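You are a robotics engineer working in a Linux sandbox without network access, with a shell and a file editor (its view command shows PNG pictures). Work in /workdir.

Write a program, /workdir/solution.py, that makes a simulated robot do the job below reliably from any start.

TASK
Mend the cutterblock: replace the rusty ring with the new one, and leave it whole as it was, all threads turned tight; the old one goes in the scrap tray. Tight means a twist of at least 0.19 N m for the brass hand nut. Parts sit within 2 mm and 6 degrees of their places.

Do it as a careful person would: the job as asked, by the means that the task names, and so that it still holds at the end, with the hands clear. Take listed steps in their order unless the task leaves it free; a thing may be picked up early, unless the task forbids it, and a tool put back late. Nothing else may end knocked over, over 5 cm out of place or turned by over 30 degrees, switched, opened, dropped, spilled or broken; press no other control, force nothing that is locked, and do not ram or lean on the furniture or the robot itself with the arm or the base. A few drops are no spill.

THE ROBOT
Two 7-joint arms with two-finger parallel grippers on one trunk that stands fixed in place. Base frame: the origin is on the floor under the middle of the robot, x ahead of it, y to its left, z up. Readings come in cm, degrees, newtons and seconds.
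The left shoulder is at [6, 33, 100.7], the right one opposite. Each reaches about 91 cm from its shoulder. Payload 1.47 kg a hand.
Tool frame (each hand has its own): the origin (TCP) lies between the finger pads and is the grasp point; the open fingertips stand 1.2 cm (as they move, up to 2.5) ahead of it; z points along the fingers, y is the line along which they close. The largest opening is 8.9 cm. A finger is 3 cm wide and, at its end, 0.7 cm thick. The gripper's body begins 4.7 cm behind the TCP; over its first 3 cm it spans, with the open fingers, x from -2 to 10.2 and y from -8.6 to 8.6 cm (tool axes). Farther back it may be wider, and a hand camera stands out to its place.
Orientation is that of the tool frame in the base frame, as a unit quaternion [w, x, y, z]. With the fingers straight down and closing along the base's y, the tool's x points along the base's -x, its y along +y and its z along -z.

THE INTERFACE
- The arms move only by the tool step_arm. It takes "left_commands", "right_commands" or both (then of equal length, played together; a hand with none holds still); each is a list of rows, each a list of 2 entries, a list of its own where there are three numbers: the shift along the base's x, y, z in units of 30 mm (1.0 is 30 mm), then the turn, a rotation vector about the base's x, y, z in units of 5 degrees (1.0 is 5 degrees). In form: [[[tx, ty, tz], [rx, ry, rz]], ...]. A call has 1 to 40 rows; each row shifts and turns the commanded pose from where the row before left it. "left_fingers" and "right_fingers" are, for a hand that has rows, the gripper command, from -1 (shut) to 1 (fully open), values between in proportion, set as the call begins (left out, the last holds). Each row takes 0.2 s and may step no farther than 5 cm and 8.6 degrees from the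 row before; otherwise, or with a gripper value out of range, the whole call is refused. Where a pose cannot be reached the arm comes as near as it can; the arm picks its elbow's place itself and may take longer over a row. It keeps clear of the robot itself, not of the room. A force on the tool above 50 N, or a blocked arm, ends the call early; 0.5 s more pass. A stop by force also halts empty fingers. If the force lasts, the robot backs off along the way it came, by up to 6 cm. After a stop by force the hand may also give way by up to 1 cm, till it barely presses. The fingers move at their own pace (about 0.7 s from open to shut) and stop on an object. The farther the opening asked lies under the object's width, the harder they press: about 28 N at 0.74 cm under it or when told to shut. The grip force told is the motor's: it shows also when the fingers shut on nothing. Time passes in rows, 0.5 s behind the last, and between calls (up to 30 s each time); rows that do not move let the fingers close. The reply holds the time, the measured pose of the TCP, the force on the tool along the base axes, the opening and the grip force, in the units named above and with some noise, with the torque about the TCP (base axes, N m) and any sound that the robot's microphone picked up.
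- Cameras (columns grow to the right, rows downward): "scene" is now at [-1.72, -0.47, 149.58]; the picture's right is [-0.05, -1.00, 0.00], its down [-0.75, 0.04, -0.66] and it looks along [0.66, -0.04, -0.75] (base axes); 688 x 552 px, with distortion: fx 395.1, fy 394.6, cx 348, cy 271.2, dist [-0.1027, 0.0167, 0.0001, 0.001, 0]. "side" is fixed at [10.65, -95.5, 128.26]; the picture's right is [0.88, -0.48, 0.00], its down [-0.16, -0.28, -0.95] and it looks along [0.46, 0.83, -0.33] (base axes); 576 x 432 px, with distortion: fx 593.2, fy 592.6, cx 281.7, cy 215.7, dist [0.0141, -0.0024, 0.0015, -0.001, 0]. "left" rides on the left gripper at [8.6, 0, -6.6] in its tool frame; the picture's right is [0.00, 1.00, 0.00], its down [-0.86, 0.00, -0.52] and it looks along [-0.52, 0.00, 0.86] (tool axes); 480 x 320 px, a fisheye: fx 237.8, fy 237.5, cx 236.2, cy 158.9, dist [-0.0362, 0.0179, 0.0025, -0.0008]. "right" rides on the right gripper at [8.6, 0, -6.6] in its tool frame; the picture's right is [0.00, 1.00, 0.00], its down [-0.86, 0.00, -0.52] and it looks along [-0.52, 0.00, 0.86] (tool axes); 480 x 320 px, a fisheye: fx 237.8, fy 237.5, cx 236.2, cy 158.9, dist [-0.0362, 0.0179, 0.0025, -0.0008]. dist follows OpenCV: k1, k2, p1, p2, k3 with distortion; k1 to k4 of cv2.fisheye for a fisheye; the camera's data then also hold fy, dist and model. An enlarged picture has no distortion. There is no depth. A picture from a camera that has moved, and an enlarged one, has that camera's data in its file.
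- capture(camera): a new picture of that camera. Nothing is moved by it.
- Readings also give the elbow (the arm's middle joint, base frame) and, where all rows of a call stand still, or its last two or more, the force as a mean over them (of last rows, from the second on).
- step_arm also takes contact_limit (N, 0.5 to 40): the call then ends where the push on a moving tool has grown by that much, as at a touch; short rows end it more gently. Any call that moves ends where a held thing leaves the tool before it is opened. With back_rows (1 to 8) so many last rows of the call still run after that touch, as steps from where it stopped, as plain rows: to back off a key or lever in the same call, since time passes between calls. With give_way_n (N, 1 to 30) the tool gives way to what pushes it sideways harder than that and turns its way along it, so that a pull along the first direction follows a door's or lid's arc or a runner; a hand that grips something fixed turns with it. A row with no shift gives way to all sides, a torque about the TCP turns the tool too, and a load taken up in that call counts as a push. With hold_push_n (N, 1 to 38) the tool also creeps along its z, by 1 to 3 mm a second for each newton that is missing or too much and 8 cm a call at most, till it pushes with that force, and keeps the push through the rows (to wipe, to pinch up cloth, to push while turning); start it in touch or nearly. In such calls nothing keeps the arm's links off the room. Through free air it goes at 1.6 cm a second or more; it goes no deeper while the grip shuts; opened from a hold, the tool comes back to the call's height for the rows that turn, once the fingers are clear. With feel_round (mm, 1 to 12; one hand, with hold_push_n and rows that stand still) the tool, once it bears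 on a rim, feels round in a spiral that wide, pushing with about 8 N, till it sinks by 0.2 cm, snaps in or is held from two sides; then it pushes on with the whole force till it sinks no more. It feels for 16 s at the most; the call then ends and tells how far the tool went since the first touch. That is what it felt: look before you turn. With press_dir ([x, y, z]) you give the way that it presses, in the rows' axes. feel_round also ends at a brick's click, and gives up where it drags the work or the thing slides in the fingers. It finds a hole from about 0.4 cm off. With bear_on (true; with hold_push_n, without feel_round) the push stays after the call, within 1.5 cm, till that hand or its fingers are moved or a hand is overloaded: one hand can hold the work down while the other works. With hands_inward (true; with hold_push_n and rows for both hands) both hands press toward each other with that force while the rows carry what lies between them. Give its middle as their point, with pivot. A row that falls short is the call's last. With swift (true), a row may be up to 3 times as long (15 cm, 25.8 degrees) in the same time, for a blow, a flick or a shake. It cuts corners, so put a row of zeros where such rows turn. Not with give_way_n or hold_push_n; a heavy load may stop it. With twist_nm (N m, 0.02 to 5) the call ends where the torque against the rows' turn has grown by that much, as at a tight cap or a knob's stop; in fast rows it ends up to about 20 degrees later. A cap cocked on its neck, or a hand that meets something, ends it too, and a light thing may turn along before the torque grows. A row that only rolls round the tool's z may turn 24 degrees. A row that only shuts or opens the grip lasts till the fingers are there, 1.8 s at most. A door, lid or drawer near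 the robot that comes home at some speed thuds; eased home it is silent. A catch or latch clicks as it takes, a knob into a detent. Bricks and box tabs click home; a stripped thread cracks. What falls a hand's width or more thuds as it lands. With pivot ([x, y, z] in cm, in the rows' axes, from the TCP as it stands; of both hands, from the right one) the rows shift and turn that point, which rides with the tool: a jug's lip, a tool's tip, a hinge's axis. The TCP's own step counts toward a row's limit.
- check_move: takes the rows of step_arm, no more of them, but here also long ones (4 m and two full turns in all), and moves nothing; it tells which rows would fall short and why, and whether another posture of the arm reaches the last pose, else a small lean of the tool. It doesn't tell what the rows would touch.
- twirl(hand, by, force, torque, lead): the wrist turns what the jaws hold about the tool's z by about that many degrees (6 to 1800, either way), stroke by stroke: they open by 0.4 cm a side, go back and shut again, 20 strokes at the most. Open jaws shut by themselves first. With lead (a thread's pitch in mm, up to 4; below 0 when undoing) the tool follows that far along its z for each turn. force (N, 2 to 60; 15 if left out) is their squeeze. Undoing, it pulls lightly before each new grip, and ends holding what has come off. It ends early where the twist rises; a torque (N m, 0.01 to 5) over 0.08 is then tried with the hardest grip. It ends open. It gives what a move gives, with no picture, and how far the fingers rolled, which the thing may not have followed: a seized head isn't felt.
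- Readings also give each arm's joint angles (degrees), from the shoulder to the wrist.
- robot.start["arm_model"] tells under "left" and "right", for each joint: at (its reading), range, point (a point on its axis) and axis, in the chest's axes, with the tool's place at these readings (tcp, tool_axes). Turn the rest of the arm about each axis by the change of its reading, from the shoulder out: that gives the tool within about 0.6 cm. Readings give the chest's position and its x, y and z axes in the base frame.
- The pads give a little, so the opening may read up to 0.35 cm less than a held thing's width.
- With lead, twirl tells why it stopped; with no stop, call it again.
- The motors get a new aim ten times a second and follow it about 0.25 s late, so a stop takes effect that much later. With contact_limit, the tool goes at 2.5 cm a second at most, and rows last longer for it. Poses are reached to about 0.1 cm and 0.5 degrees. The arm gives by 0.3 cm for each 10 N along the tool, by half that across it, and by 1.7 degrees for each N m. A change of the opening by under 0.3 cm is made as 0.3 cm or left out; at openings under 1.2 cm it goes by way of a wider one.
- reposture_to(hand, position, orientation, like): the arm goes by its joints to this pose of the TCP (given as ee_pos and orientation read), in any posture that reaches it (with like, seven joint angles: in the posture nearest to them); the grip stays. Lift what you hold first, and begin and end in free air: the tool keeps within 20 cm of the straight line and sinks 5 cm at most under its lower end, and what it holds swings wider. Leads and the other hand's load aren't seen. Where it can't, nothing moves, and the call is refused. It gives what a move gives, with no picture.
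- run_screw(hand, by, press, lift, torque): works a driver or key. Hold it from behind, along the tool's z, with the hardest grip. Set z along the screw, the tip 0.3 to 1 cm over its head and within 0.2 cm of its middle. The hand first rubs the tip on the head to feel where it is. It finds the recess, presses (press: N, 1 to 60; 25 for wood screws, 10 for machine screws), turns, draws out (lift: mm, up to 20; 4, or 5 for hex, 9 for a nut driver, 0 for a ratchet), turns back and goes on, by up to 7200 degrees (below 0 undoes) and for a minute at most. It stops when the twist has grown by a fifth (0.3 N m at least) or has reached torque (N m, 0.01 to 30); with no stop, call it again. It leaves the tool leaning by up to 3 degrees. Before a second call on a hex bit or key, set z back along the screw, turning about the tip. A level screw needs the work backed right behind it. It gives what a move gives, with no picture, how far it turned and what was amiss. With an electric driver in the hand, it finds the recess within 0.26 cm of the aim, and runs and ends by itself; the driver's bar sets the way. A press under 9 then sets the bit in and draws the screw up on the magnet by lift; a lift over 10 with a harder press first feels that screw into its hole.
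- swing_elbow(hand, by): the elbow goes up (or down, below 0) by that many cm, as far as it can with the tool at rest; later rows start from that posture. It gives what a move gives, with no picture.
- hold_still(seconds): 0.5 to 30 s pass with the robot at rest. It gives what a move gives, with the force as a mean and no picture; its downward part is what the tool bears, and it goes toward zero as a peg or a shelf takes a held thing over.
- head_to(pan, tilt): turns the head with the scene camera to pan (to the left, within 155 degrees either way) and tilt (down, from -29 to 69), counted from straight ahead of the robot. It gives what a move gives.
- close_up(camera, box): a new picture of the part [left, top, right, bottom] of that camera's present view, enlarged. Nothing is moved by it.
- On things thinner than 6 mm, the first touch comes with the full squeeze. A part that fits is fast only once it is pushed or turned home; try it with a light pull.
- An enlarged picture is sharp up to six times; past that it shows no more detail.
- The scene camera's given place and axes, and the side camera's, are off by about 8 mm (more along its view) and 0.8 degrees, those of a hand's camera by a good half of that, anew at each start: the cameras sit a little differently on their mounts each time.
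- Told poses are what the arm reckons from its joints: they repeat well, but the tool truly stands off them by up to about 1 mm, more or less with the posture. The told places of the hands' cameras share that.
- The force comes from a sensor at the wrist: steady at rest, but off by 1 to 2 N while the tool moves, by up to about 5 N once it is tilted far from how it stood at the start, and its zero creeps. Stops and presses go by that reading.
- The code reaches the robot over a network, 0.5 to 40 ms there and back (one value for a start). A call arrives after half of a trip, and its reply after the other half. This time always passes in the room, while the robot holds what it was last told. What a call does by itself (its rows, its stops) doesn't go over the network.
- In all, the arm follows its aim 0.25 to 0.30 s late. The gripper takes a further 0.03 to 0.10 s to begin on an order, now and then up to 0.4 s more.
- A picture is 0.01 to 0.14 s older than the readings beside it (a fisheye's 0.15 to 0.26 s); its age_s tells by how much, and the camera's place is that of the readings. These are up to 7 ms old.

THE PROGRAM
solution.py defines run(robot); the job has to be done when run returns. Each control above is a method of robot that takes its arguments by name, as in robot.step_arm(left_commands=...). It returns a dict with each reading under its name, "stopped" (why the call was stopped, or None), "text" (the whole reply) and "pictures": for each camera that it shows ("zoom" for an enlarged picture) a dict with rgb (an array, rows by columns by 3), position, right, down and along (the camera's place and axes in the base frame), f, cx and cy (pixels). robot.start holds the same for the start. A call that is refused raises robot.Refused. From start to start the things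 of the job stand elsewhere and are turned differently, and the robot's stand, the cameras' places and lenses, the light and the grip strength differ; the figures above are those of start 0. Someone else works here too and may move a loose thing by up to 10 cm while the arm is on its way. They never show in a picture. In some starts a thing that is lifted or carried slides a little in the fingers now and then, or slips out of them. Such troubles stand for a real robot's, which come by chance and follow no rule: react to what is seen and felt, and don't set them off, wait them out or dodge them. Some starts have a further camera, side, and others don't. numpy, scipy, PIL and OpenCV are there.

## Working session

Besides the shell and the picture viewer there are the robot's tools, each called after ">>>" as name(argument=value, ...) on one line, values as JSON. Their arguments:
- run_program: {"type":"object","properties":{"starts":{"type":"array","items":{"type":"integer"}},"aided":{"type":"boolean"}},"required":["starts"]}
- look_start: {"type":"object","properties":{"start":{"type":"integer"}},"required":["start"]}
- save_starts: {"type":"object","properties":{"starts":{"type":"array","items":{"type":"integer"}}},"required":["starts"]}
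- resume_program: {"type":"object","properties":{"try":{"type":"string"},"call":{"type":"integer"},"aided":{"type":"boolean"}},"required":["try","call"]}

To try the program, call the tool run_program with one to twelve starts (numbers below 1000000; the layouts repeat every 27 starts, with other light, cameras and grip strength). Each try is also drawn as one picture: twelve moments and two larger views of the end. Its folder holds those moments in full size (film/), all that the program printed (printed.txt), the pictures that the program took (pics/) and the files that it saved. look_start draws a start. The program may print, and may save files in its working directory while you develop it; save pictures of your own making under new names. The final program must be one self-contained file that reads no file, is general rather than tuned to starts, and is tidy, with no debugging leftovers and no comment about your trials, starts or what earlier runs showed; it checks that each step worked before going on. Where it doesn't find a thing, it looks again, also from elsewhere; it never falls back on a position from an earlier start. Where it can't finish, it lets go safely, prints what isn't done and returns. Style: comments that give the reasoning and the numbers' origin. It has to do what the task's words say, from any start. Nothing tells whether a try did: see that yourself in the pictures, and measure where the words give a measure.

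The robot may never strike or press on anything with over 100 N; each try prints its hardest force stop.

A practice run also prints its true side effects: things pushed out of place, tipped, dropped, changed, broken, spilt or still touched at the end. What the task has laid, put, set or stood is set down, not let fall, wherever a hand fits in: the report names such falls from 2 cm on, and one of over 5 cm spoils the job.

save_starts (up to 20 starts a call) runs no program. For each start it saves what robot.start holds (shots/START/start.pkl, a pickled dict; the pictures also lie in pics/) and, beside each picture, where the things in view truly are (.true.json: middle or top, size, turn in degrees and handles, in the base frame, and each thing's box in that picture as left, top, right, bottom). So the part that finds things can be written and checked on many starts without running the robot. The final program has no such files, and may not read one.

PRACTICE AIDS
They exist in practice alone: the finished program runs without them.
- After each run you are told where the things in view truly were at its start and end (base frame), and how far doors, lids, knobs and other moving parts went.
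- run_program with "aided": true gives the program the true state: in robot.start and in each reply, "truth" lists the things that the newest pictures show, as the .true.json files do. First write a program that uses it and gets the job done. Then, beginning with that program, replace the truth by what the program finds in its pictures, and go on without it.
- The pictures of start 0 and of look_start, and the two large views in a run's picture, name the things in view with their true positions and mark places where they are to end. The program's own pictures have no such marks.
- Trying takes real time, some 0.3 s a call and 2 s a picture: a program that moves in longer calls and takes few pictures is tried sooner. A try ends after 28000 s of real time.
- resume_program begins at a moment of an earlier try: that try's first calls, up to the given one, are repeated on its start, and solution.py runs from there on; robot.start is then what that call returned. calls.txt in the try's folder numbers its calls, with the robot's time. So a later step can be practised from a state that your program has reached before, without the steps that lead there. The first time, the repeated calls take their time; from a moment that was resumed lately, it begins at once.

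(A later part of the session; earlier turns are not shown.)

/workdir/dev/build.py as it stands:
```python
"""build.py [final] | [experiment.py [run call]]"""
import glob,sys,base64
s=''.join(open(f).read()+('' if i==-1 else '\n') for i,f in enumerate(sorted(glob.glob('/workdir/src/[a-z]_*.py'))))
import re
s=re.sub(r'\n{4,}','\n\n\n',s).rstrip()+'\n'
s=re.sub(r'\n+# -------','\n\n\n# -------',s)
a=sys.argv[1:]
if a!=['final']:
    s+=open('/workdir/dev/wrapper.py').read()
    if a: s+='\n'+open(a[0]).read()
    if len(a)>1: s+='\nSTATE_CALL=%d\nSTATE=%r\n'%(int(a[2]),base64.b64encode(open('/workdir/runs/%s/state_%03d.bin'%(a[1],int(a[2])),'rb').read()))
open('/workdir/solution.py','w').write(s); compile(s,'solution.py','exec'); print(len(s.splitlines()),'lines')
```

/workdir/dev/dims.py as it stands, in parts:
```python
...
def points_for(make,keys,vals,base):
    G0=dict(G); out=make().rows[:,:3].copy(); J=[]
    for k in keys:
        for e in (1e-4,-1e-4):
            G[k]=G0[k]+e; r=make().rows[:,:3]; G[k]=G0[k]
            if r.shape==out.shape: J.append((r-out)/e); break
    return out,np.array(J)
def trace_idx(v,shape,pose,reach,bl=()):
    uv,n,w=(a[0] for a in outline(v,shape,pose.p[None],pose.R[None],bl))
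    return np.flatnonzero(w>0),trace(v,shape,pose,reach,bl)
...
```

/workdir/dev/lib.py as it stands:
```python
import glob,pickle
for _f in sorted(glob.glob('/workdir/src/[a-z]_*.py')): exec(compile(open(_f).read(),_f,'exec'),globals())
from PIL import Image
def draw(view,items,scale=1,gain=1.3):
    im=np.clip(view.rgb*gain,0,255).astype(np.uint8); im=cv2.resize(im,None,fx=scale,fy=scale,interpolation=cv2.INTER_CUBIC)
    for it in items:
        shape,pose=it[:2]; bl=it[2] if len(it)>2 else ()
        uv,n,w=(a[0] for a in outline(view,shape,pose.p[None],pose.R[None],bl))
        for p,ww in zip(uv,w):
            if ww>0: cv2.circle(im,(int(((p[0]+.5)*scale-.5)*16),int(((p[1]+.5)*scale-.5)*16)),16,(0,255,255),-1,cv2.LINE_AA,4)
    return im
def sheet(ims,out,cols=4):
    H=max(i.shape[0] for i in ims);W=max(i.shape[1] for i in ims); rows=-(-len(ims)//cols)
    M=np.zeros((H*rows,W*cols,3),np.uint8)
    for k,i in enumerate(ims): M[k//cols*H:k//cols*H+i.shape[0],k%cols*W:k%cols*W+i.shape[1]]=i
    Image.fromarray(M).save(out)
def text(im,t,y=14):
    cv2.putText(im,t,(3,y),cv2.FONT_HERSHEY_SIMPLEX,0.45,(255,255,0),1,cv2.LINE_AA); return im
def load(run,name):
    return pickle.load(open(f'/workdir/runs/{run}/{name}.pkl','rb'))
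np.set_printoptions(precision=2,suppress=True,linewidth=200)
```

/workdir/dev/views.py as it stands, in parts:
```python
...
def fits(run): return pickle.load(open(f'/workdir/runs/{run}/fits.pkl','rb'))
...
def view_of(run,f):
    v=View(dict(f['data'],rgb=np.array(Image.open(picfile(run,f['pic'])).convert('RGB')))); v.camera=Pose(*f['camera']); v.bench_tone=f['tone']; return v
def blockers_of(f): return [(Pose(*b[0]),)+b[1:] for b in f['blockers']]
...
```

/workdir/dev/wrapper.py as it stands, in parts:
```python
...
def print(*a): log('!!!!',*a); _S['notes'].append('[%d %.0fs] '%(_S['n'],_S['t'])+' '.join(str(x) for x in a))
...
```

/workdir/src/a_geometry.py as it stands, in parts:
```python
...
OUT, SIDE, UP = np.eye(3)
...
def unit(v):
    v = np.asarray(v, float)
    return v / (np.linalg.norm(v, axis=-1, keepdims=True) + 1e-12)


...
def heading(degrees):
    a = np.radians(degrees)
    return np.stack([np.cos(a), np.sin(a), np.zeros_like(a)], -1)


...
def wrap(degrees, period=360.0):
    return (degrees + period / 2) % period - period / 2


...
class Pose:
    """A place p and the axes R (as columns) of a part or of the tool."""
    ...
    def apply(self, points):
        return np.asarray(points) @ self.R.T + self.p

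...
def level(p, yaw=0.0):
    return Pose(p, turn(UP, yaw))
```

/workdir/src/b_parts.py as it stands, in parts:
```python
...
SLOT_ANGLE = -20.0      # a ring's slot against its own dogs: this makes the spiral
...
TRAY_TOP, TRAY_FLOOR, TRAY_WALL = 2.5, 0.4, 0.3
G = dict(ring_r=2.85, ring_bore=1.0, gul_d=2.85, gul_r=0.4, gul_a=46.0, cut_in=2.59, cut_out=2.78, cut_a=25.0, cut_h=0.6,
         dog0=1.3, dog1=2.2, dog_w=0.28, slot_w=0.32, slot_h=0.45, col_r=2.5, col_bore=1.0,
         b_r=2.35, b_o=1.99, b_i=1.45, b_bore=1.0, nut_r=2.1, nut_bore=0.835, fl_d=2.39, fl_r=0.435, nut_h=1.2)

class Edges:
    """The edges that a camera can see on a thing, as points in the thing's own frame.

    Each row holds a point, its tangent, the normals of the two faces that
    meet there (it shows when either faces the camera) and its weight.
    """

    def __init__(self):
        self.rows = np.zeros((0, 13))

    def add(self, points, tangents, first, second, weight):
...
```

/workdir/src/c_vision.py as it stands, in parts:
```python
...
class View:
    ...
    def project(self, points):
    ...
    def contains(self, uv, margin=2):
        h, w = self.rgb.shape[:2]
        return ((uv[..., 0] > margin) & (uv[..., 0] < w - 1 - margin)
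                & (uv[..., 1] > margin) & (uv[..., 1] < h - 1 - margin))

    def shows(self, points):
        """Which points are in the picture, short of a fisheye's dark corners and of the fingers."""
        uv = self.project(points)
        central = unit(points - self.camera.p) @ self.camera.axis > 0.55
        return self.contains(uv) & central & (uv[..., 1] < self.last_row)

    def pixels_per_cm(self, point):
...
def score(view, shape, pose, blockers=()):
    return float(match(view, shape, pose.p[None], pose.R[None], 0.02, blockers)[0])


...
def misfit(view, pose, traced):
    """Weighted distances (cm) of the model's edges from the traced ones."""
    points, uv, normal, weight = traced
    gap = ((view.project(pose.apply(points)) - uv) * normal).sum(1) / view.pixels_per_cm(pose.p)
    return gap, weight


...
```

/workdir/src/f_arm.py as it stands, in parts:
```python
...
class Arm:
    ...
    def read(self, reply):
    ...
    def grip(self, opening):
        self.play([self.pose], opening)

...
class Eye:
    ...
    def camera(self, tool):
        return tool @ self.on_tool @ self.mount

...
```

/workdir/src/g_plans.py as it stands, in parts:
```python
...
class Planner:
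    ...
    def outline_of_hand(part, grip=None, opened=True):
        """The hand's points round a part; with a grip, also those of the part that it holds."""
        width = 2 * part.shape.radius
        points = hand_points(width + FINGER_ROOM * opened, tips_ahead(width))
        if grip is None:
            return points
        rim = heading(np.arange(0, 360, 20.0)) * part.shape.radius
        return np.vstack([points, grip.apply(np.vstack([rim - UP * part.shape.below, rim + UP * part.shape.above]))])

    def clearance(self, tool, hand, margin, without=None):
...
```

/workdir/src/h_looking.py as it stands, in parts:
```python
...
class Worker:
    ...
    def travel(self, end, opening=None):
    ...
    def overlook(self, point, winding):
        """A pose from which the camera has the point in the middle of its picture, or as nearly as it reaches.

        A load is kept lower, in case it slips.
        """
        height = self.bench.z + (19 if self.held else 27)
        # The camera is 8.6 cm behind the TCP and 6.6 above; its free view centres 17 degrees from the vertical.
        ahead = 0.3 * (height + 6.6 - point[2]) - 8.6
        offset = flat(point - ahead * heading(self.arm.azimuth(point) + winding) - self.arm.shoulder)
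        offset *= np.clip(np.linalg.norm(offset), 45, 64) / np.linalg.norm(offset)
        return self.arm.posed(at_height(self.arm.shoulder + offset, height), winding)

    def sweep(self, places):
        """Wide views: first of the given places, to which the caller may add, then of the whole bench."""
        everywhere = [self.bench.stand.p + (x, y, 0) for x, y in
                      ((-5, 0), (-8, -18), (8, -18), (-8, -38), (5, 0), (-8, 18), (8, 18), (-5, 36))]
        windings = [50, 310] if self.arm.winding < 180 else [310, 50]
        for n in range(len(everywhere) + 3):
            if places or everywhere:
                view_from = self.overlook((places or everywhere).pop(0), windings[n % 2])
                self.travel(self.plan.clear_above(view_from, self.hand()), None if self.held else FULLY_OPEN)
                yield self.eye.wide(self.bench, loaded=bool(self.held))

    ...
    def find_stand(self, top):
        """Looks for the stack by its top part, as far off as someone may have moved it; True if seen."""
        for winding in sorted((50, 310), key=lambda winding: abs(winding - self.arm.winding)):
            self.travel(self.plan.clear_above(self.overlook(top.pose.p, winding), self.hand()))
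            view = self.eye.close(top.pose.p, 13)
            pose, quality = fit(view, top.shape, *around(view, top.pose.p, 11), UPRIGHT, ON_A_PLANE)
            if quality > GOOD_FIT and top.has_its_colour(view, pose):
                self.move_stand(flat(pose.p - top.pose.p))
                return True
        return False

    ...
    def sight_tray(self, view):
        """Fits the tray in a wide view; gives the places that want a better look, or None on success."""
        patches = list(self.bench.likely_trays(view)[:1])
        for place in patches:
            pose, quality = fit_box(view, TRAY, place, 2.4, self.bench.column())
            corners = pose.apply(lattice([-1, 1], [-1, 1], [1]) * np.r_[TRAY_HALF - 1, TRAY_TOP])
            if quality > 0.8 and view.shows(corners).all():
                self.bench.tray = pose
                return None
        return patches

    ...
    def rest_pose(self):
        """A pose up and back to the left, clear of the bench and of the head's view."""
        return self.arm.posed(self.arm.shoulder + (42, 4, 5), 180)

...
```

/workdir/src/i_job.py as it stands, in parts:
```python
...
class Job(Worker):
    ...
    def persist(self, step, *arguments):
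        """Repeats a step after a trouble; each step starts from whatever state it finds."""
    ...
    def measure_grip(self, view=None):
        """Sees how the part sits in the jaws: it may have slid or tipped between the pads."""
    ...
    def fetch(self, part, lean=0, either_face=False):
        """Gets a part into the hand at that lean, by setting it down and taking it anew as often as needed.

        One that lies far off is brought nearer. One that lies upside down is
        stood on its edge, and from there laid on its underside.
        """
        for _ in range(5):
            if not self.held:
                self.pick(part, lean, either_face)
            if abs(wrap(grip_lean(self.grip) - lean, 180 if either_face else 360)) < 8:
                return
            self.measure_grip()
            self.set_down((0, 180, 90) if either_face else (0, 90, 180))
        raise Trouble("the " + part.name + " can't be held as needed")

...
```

View /tmp/a.png

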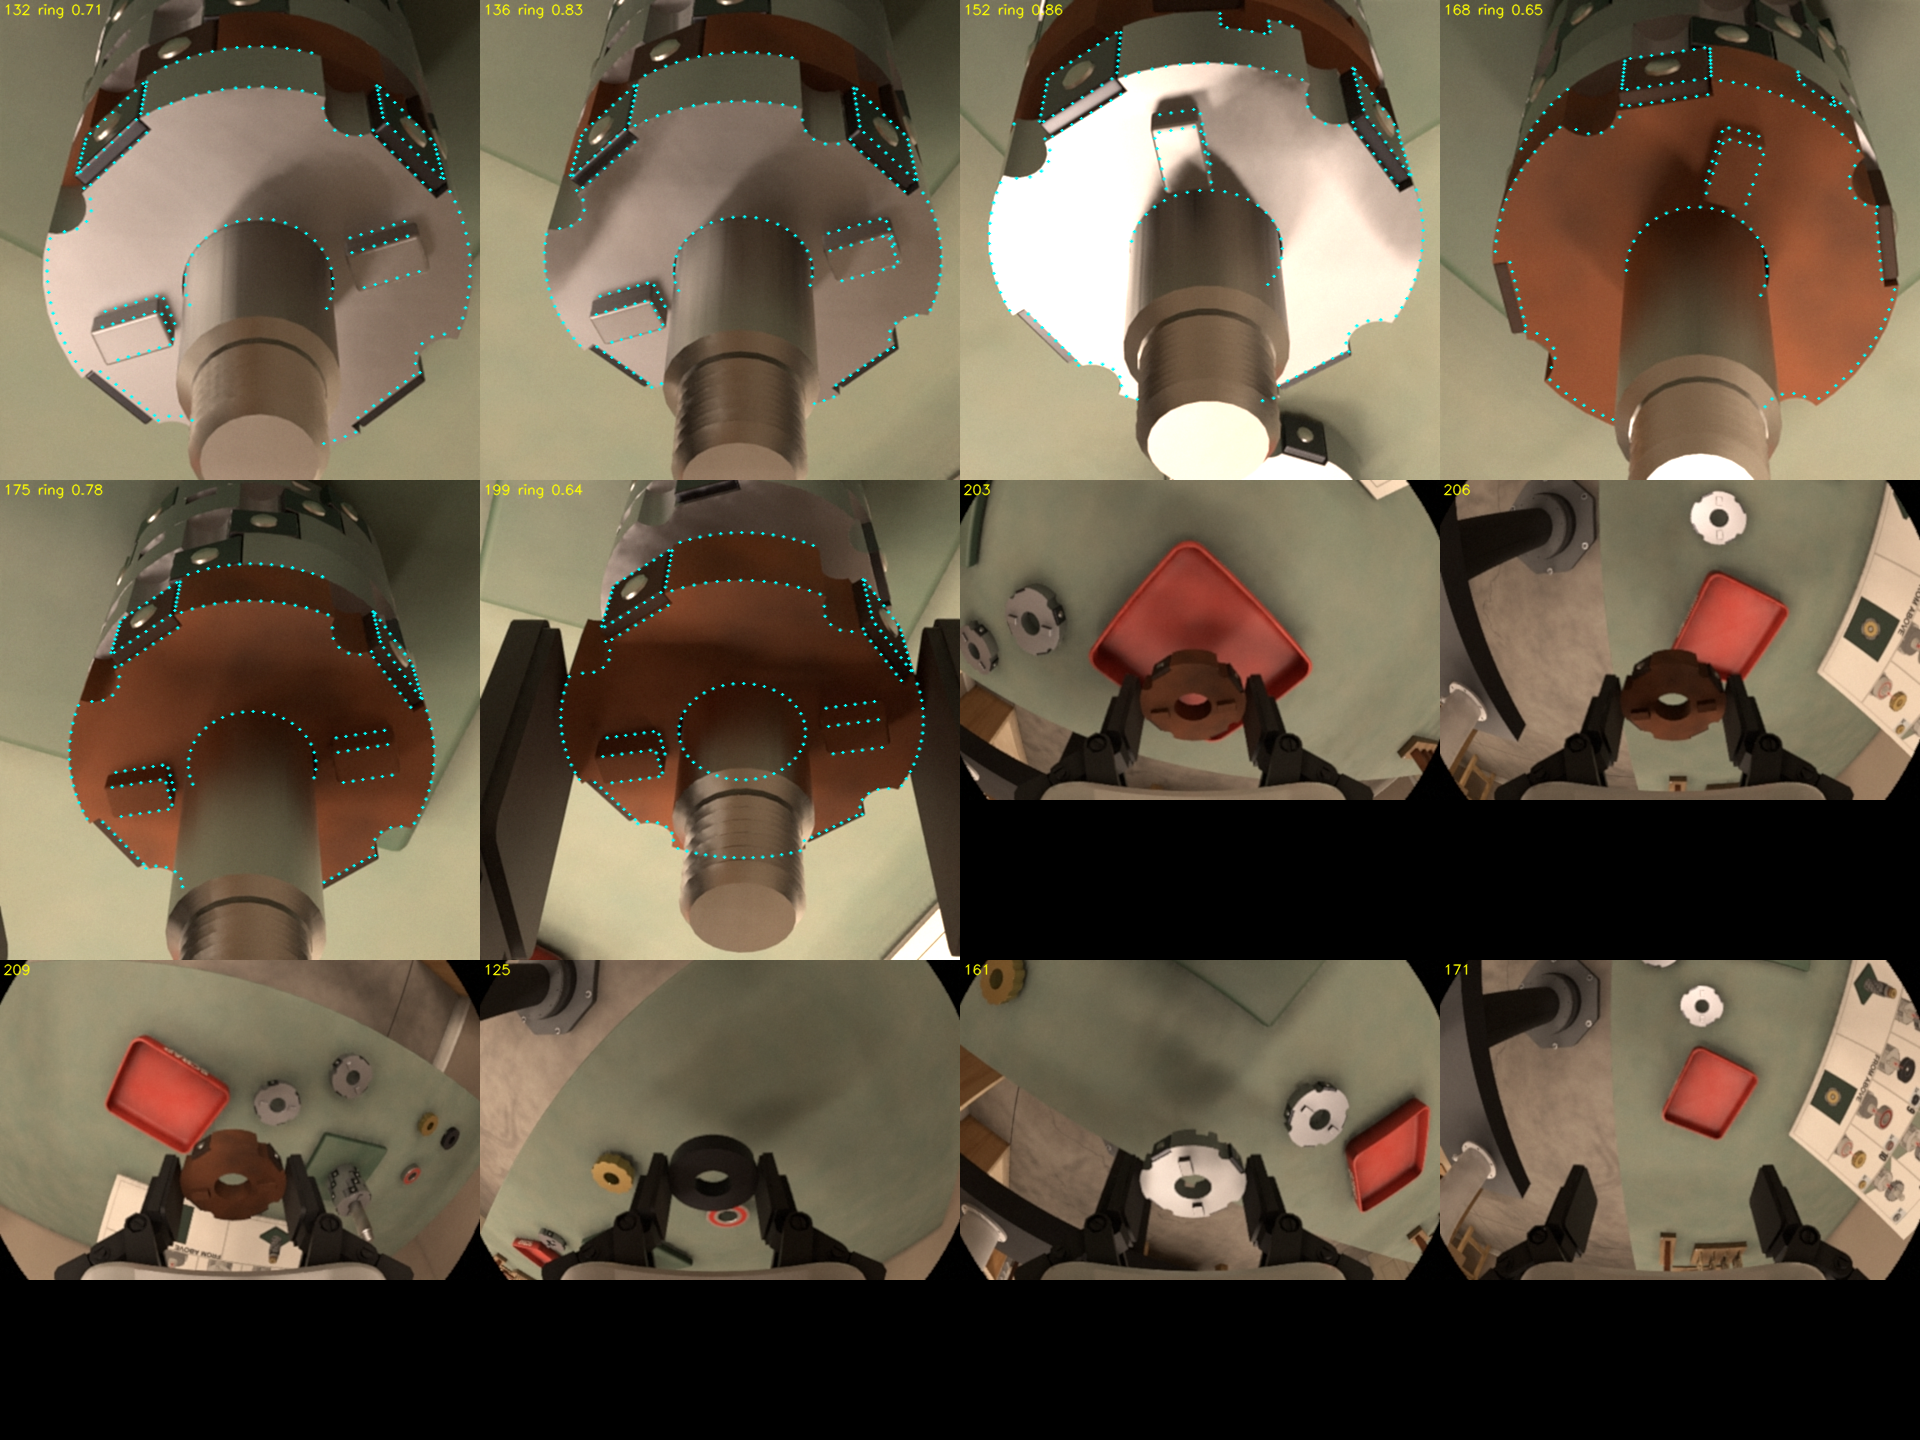

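```bash
cd /workdir && cat > dev/dims2.py <<'E'
import sys
exec(open('/workdir/dev/views.py').read().split("if __name__")[0])
exec(open('/workdir/dev/dims.py').read().split("if __name__")[0].split('\n',1)[1])
MAKE=dict(ring=(ring_shape,'ring_r ring_bore gul_d gul_r gul_a cut_in cut_out cut_a cut_h dog0 dog1 dog_w slot_w slot_h'.split(),0.2),
 collar=(collar_shape,'col_r col_bore'.split(),0),bearing=(bearing_shape,'b_r b_o b_i b_bore'.split(),0))
name=sys.argv[1]; make,keys,off=MAKE[name]
F=[(r,f) for r in sys.argv[2:] for f in fits(r) if f['shape']==name and f['truth'] and f['q']>0.6 and f['truth']['tilt']==0 and f['who']!='measure_grip' and np.linalg.norm(f['pose'][0]-f['truth']['centre'])<0.7 and np.linalg.norm(f['pose'][0]-f['camera'][0])<22]
F=F[::max(1,len(F)//30)]; print(len(F))
V=[view_of(r,f) for r,f in F]; P=[]
for (r,f),v in zip(F,V):
    p=Pose(*f['pose']); z=f['truth']['centre'][2]-off; s=p.p-v.camera.p; P.append(level(p.p+s*(z-p.p[2])/s[2],p.yaw))
for reach in (0.2,0.14,0.1,0.07):
    S=make(); P0,J=points_for(make,keys,None,None)
    D=[trace_idx(v,S,p,reach,blockers_of(f)) for (r,f),v,p in zip(F,V,P)]; n=len(keys)
    def res(x):
        Q=P0+np.tensordot(x[:n],J,1); out=[x[:n]/np.array([3 if k.endswith('_a') else .15 for k in keys])]
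        for i,(v,p,(idx,t)) in enumerate(zip(V,P,D)):
            y=x[n+3*i:n+3*i+3]; g,w=misfit(v,level(p.p+[y[0],y[1],0],p.yaw+y[2]),(Q[idx],)+t[1:]); out+=[g*np.sqrt(w)/0.03,[y[2]/3]]
        return np.concatenate(out)
    x=least_squares(res,np.zeros(n+3*len(P)),loss='soft_l1',max_nfev=6).x
    for k,d in zip(keys,x): G[k]+=d
    P=[level(p.p+[x[n+3*i],x[n+3*i+1],0],p.yaw+x[n+3*i+2]) for i,p in enumerate(P)]
    print({k:round(float(G[k]),3) for k in keys})
S=make()
print(np.array([[*(p.p-f['truth']['centre'])[:2],wrap(p.yaw+SLOT_ANGLE-f['truth']['yaw'],180),score(v,S,p,blockers_of(f))] for (r,f),v,p in zip(F,V,P)]).T)
sheet([draw(v,[(S,p,blockers_of(f))],1,1.4) for (r,f),v,p in list(zip(F,V,P))[::max(1,len(F)//4)][:4]],'/tmp/a.png',2)
E
python3 dev/dims2.py collar 016_start0; python3 dev/dims2.py bearing 016_start0; python3 dev/dims2.py ring 016_start0
```

```text
1
{'col_r': 2.496, 'col_bore': 1.034}
{'col_r': 2.496, 'col_bore': 1.034}
{'col_r': 2.496, 'col_bore': 1.034}
{'col_r': 2.496, 'col_bore': 1.034}
[[  0.01]
 [  0.19]
 [-70.07]
 [  0.92]]
1
{'b_r': 2.322, 'b_o': 1.99, 'b_i': 1.455, 'b_bore': 1.064}
{'b_r': 2.319, 'b_o': 1.991, 'b_i': 1.456, 'b_bore': 1.074}
{'b_r': 2.319, 'b_o': 1.991, 'b_i': 1.456, 'b_bore': 1.076}
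{'b_r': 2.321, 'b_o': 1.991, 'b_i': 1.456, 'b_bore': 1.074}
[[ 0.  ]
 [ 0.19]
 [69.99]
 [ 0.96]]
8
{'ring_r': 2.893, 'ring_bore': 1.025, 'gul_d': 2.924, 'gul_r': 0.404, 'gul_a': 46.146, 'cut_in': 2.62, 'cut_out': 2.824, 'cut_a': 24.927, 'cut_h': 0.618, 'dog0': 1.307, 'dog1': 2.26, 'dog_w': 0.284, 'slot_w': 0.347, 'slot_h': 0.409}
{'ring_r': 2.893, 'ring_bore': 1.028, 'gul_d': 2.94, 'gul_r': 0.42, 'gul_a': 46.01, 'cut_in': 2.619, 'cut_out': 2.826, 'cut_a': 24.57, 'cut_h': 0.617, 'dog0': 1.306, 'dog1': 2.269, 'dog_w': 0.285, 'slot_w': 0.332, 'slot_h': 0.415}
{'ring_r': 2.893, 'ring_bore': 1.026, 'gul_d': 2.938, 'gul_r': 0.417, 'gul_a': 45.973, 'cut_in': 2.618, 'cut_out': 2.826, 'cut_a': 24.487, 'cut_h': 0.62, 'dog0': 1.305, 'dog1': 2.277, 'dog_w': 0.286, 'slot_w': 0.329, 'slot_h': 0.408}
{'ring_r': 2.894, 'ring_bore': 1.027, 'gul_d': 2.916, 'gul_r': 0.397, 'gul_a': 46.112, 'cut_in': 2.618, 'cut_out': 2.826, 'cut_a': 24.485, 'cut_h': 0.62, 'dog0': 1.312, 'dog1': 2.283, 'dog_w': 0.287, 'slot_w': 0.328, 'slot_h': 0.405}
[[-0.04 -0.03 -0.05  0.02  0.04  0.05 -0.02 -0.01]
 [ 0.22  0.2   0.19  0.15  0.22  0.19  0.19  0.16]
 [ 0.22  0.16 -0.28 -0.11  0.05  0.2   0.42  0.42]
 [ 0.86  0.84  0.81  0.86  0.82  0.79  0.84  0.81]]
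```

View /tmp/a.png

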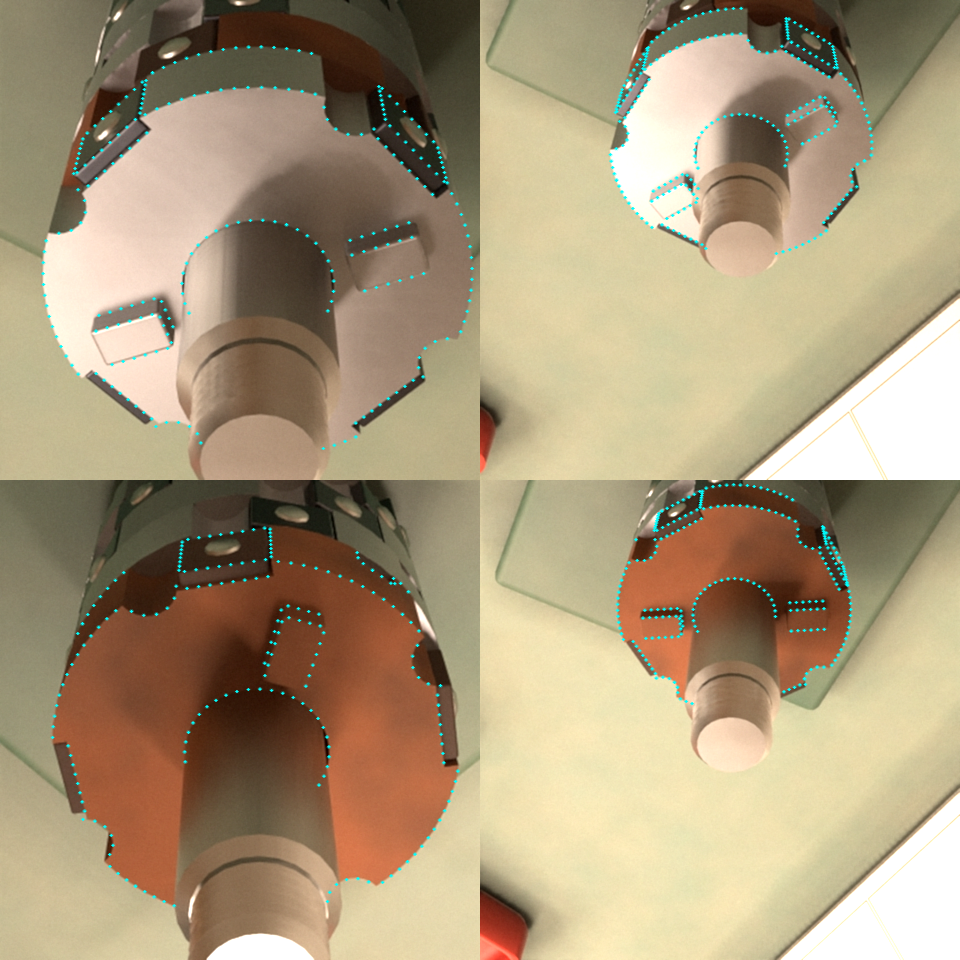

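```bash
cd /workdir && python3 - <<'E'
s=open('src/b_parts.py').read()
old=s[s.index("G = dict("):s.index("\n\nclass Edges")]
s=s.replace(old,"""G = dict(ring_r=2.9, ring_bore=1.03, gul_d=2.92, gul_r=0.4, gul_a=46.0, cut_in=2.62, cut_out=2.83, cut_a=24.5, cut_h=0.62,
         dog0=1.3, dog1=2.3, dog_w=0.29, slot_w=0.33, slot_h=0.41, col_r=2.5, col_bore=1.03,
         b_r=2.33, b_o=1.99, b_i=1.455, b_bore=1.07, nut_r=2.1, nut_bore=0.835, fl_d=2.39, fl_r=0.435, nut_h=1.2)
""")
open('src/b_parts.py','w').write(s)

s=open('src/g_plans.py').read()
s=s.replace("""        rim = heading(np.arange(0, 360, 20.0)) * part.shape.radius
        return np.vstack([points, grip.apply(np.vstack([rim - UP * part.shape.below, rim + UP * part.shape.above]))])
""","""        face = np.vstack([heading(np.arange(0, 360, 20.0)) * part.shape.radius * k for k in (0.4, 1)])
        return np.vstack([points, grip.apply(np.vstack([face - UP * part.shape.below, face + UP * part.shape.above]))])
""")
open('src/g_plans.py','w').write(s)

s=open('src/c_vision.py').read()
s=s.replace("""        h, w = self.rgb.shape[:2]
        return ((uv[..., 0] > margin) & (uv[..., 0] < w - 1 - margin)
                & (uv[..., 1] > margin) & (uv[..., 1] < h - 1 - margin))
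""","""        return ((uv > margin) & (uv < np.array([self.rgb.shape[1], self.last_row]) - 1 - margin)).all(-1)
""")
s=s.replace("""        uv = self.project(points)
        central = unit(points - self.camera.p) @ self.camera.axis > 0.55
        return self.contains(uv) & central & (uv[..., 1] < self.last_row)
""","""        return self.contains(self.project(points)) & (unit(points - self.camera.p) @ self.camera.axis > 0.55)
""")
open('src/c_vision.py','w').write(s)

s=open('src/h_looking.py').read()
s=s.replace("""its free view centres 17 degrees from the vertical.
        ahead = 0.3 *""","""its free view centres 15 degrees from the vertical.
        ahead = 0.27 *""")
s=s.replace("""        windings = [50, 310] if self.arm.winding < 180 else [310, 50]
""","")
s=s.replace("view_from = self.overlook((places or everywhere).pop(0), windings[n % 2])","view_from = self.overlook((places or everywhere).pop(0), windings[n % 2])")
s=s.replace("""        for n in range(len(everywhere) + 3):
""","""        windings = self.sideways()
        for n in range(len(everywhere) + 3):
""")
s=s.replace("""    def sweep(self, places):""","""    def sideways(self):
        \"\"\"The two windings, the nearer first, at which the picture's long side covers near and far.\"\"\"
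        return (90, 270) if self.arm.winding < 180 else (270, 90)

    def sweep(self, places):""")
s=s.replace("for winding in sorted((50, 310), key=lambda winding: abs(winding - self.arm.winding)):","for winding in self.sideways():")
s=s.replace("view.shows(corners).all():","view.shows(corners).sum() >= 3:")
open('src/h_looking.py','w').write(s)

s=open('src/i_job.py').read()
s=s.replace("self.measure_grip()\n        for tool in islice(self.tray_placings","self.measure_grip()\n        for tool in islice(self.tray_placings")
open('src/i_job.py','w').write(s)
E
cat > dev/e_scrap.py <<'E'
def experiment(job):
    rusty,=job.args
    L={p.name:p for p in job.bench.parts}
    job.persist(job.scrap,rusty)
    for n in ('new ring','ring','collar','bearing'): job.persist(job.put_on,L[n])
    job.persist(job.start_thread,L['nut']); job.persist(job.tighten,L['nut']); job.travel(job.rest_pose())
E
python3 dev/build.py dev/e_scrap.py 016_start0 168; grep -n "^16[6-9] " runs/016_start0/calls.txt
```

```text
1873 lines
166:166 237.4 s step_arm
167:167 238.4 s hold_still
168:168 238.4 s close_up
169:169 242.0 s step_arm
```

>>> resume_program(try="016_start0", call=168, aided=true)

```text
start 0: the program ran to its end; ended at 518 s after 184 calls; force stops 0; side effects: none; picture: runs/017_start0/film.png
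truly, at the start (base frame, cm): ring middle [69.5, 17.0, 77.1], turned -70.0 degrees; ring middle [69.5, 17.0, 78.5], turned -50.0 degrees; ring middle [69.5, 17.0, 79.9], turned -30.0 degrees; ring middle [69.5, 17.0, 81.3], turned -10.0 degrees; ring middle [60.5, 2.2, 74.9], turned 75.0 degrees; ring middle [69.5, 17.0, 84.1], turned 30.0 degrees; top collar middle [69.5, 17.0, 85.2], turned 50.0 degrees; guide bearing middle [69.5, 17.0, 86.5], turned -90.0 degrees; brass hand nut middle [69.5, 17.0, 88.1], turned -90.0 degrees; rusty ring middle [69.5, 17.0, 82.7], turned 10.0 degrees; scrap tray top [63.0, -11.3, 74.4], turned -111.0 degrees; scrap tray middle [63.0, -11.3, 75.2], turned -111.0 degrees
truly, at the end (base frame, cm): ring middle [69.5, 17.0, 77.1], turned -70.0 degrees; ring middle [69.5, 17.0, 78.5], turned -50.0 degrees; ring middle [69.5, 17.0, 79.9], turned -30.0 degrees; ring middle [69.5, 17.0, 81.3], turned -10.0 degrees; ring middle [69.5, 17.0, 82.7], turned 10.0 degrees; ring middle [69.5, 17.0, 84.1], turned 30.0 degrees; top collar middle [69.5, 17.0, 85.2], turned 49.0 degrees; guide bearing middle [69.5, 17.0, 86.5], turned -89.0 degrees; brass hand nut middle [69.5, 17.0, 88.2], turned 43.0 degrees; rusty ring middle [62.9, -10.7, 75.3], turned -18.0 degrees; scrap tray top [63.0, -11.3, 74.4], turned -111.0 degrees; setting stand middle [69.5, 17.0, 81.2], turned -90.0 degrees; grooved post middle [58.5, -55.5, 82.3], turned -90.0 degrees; grooved post middle [58.5, -60.5, 82.3], turned 0.0 degrees
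[181 257s] Trying again: the rusty ring slipped out of the fingers
calls 352 robot 518 s real 337 s cpu 20 s left: ['put the rusty ring in the scrap tray', 'put the new ring and the other parts on', 'tighten the nut']
```

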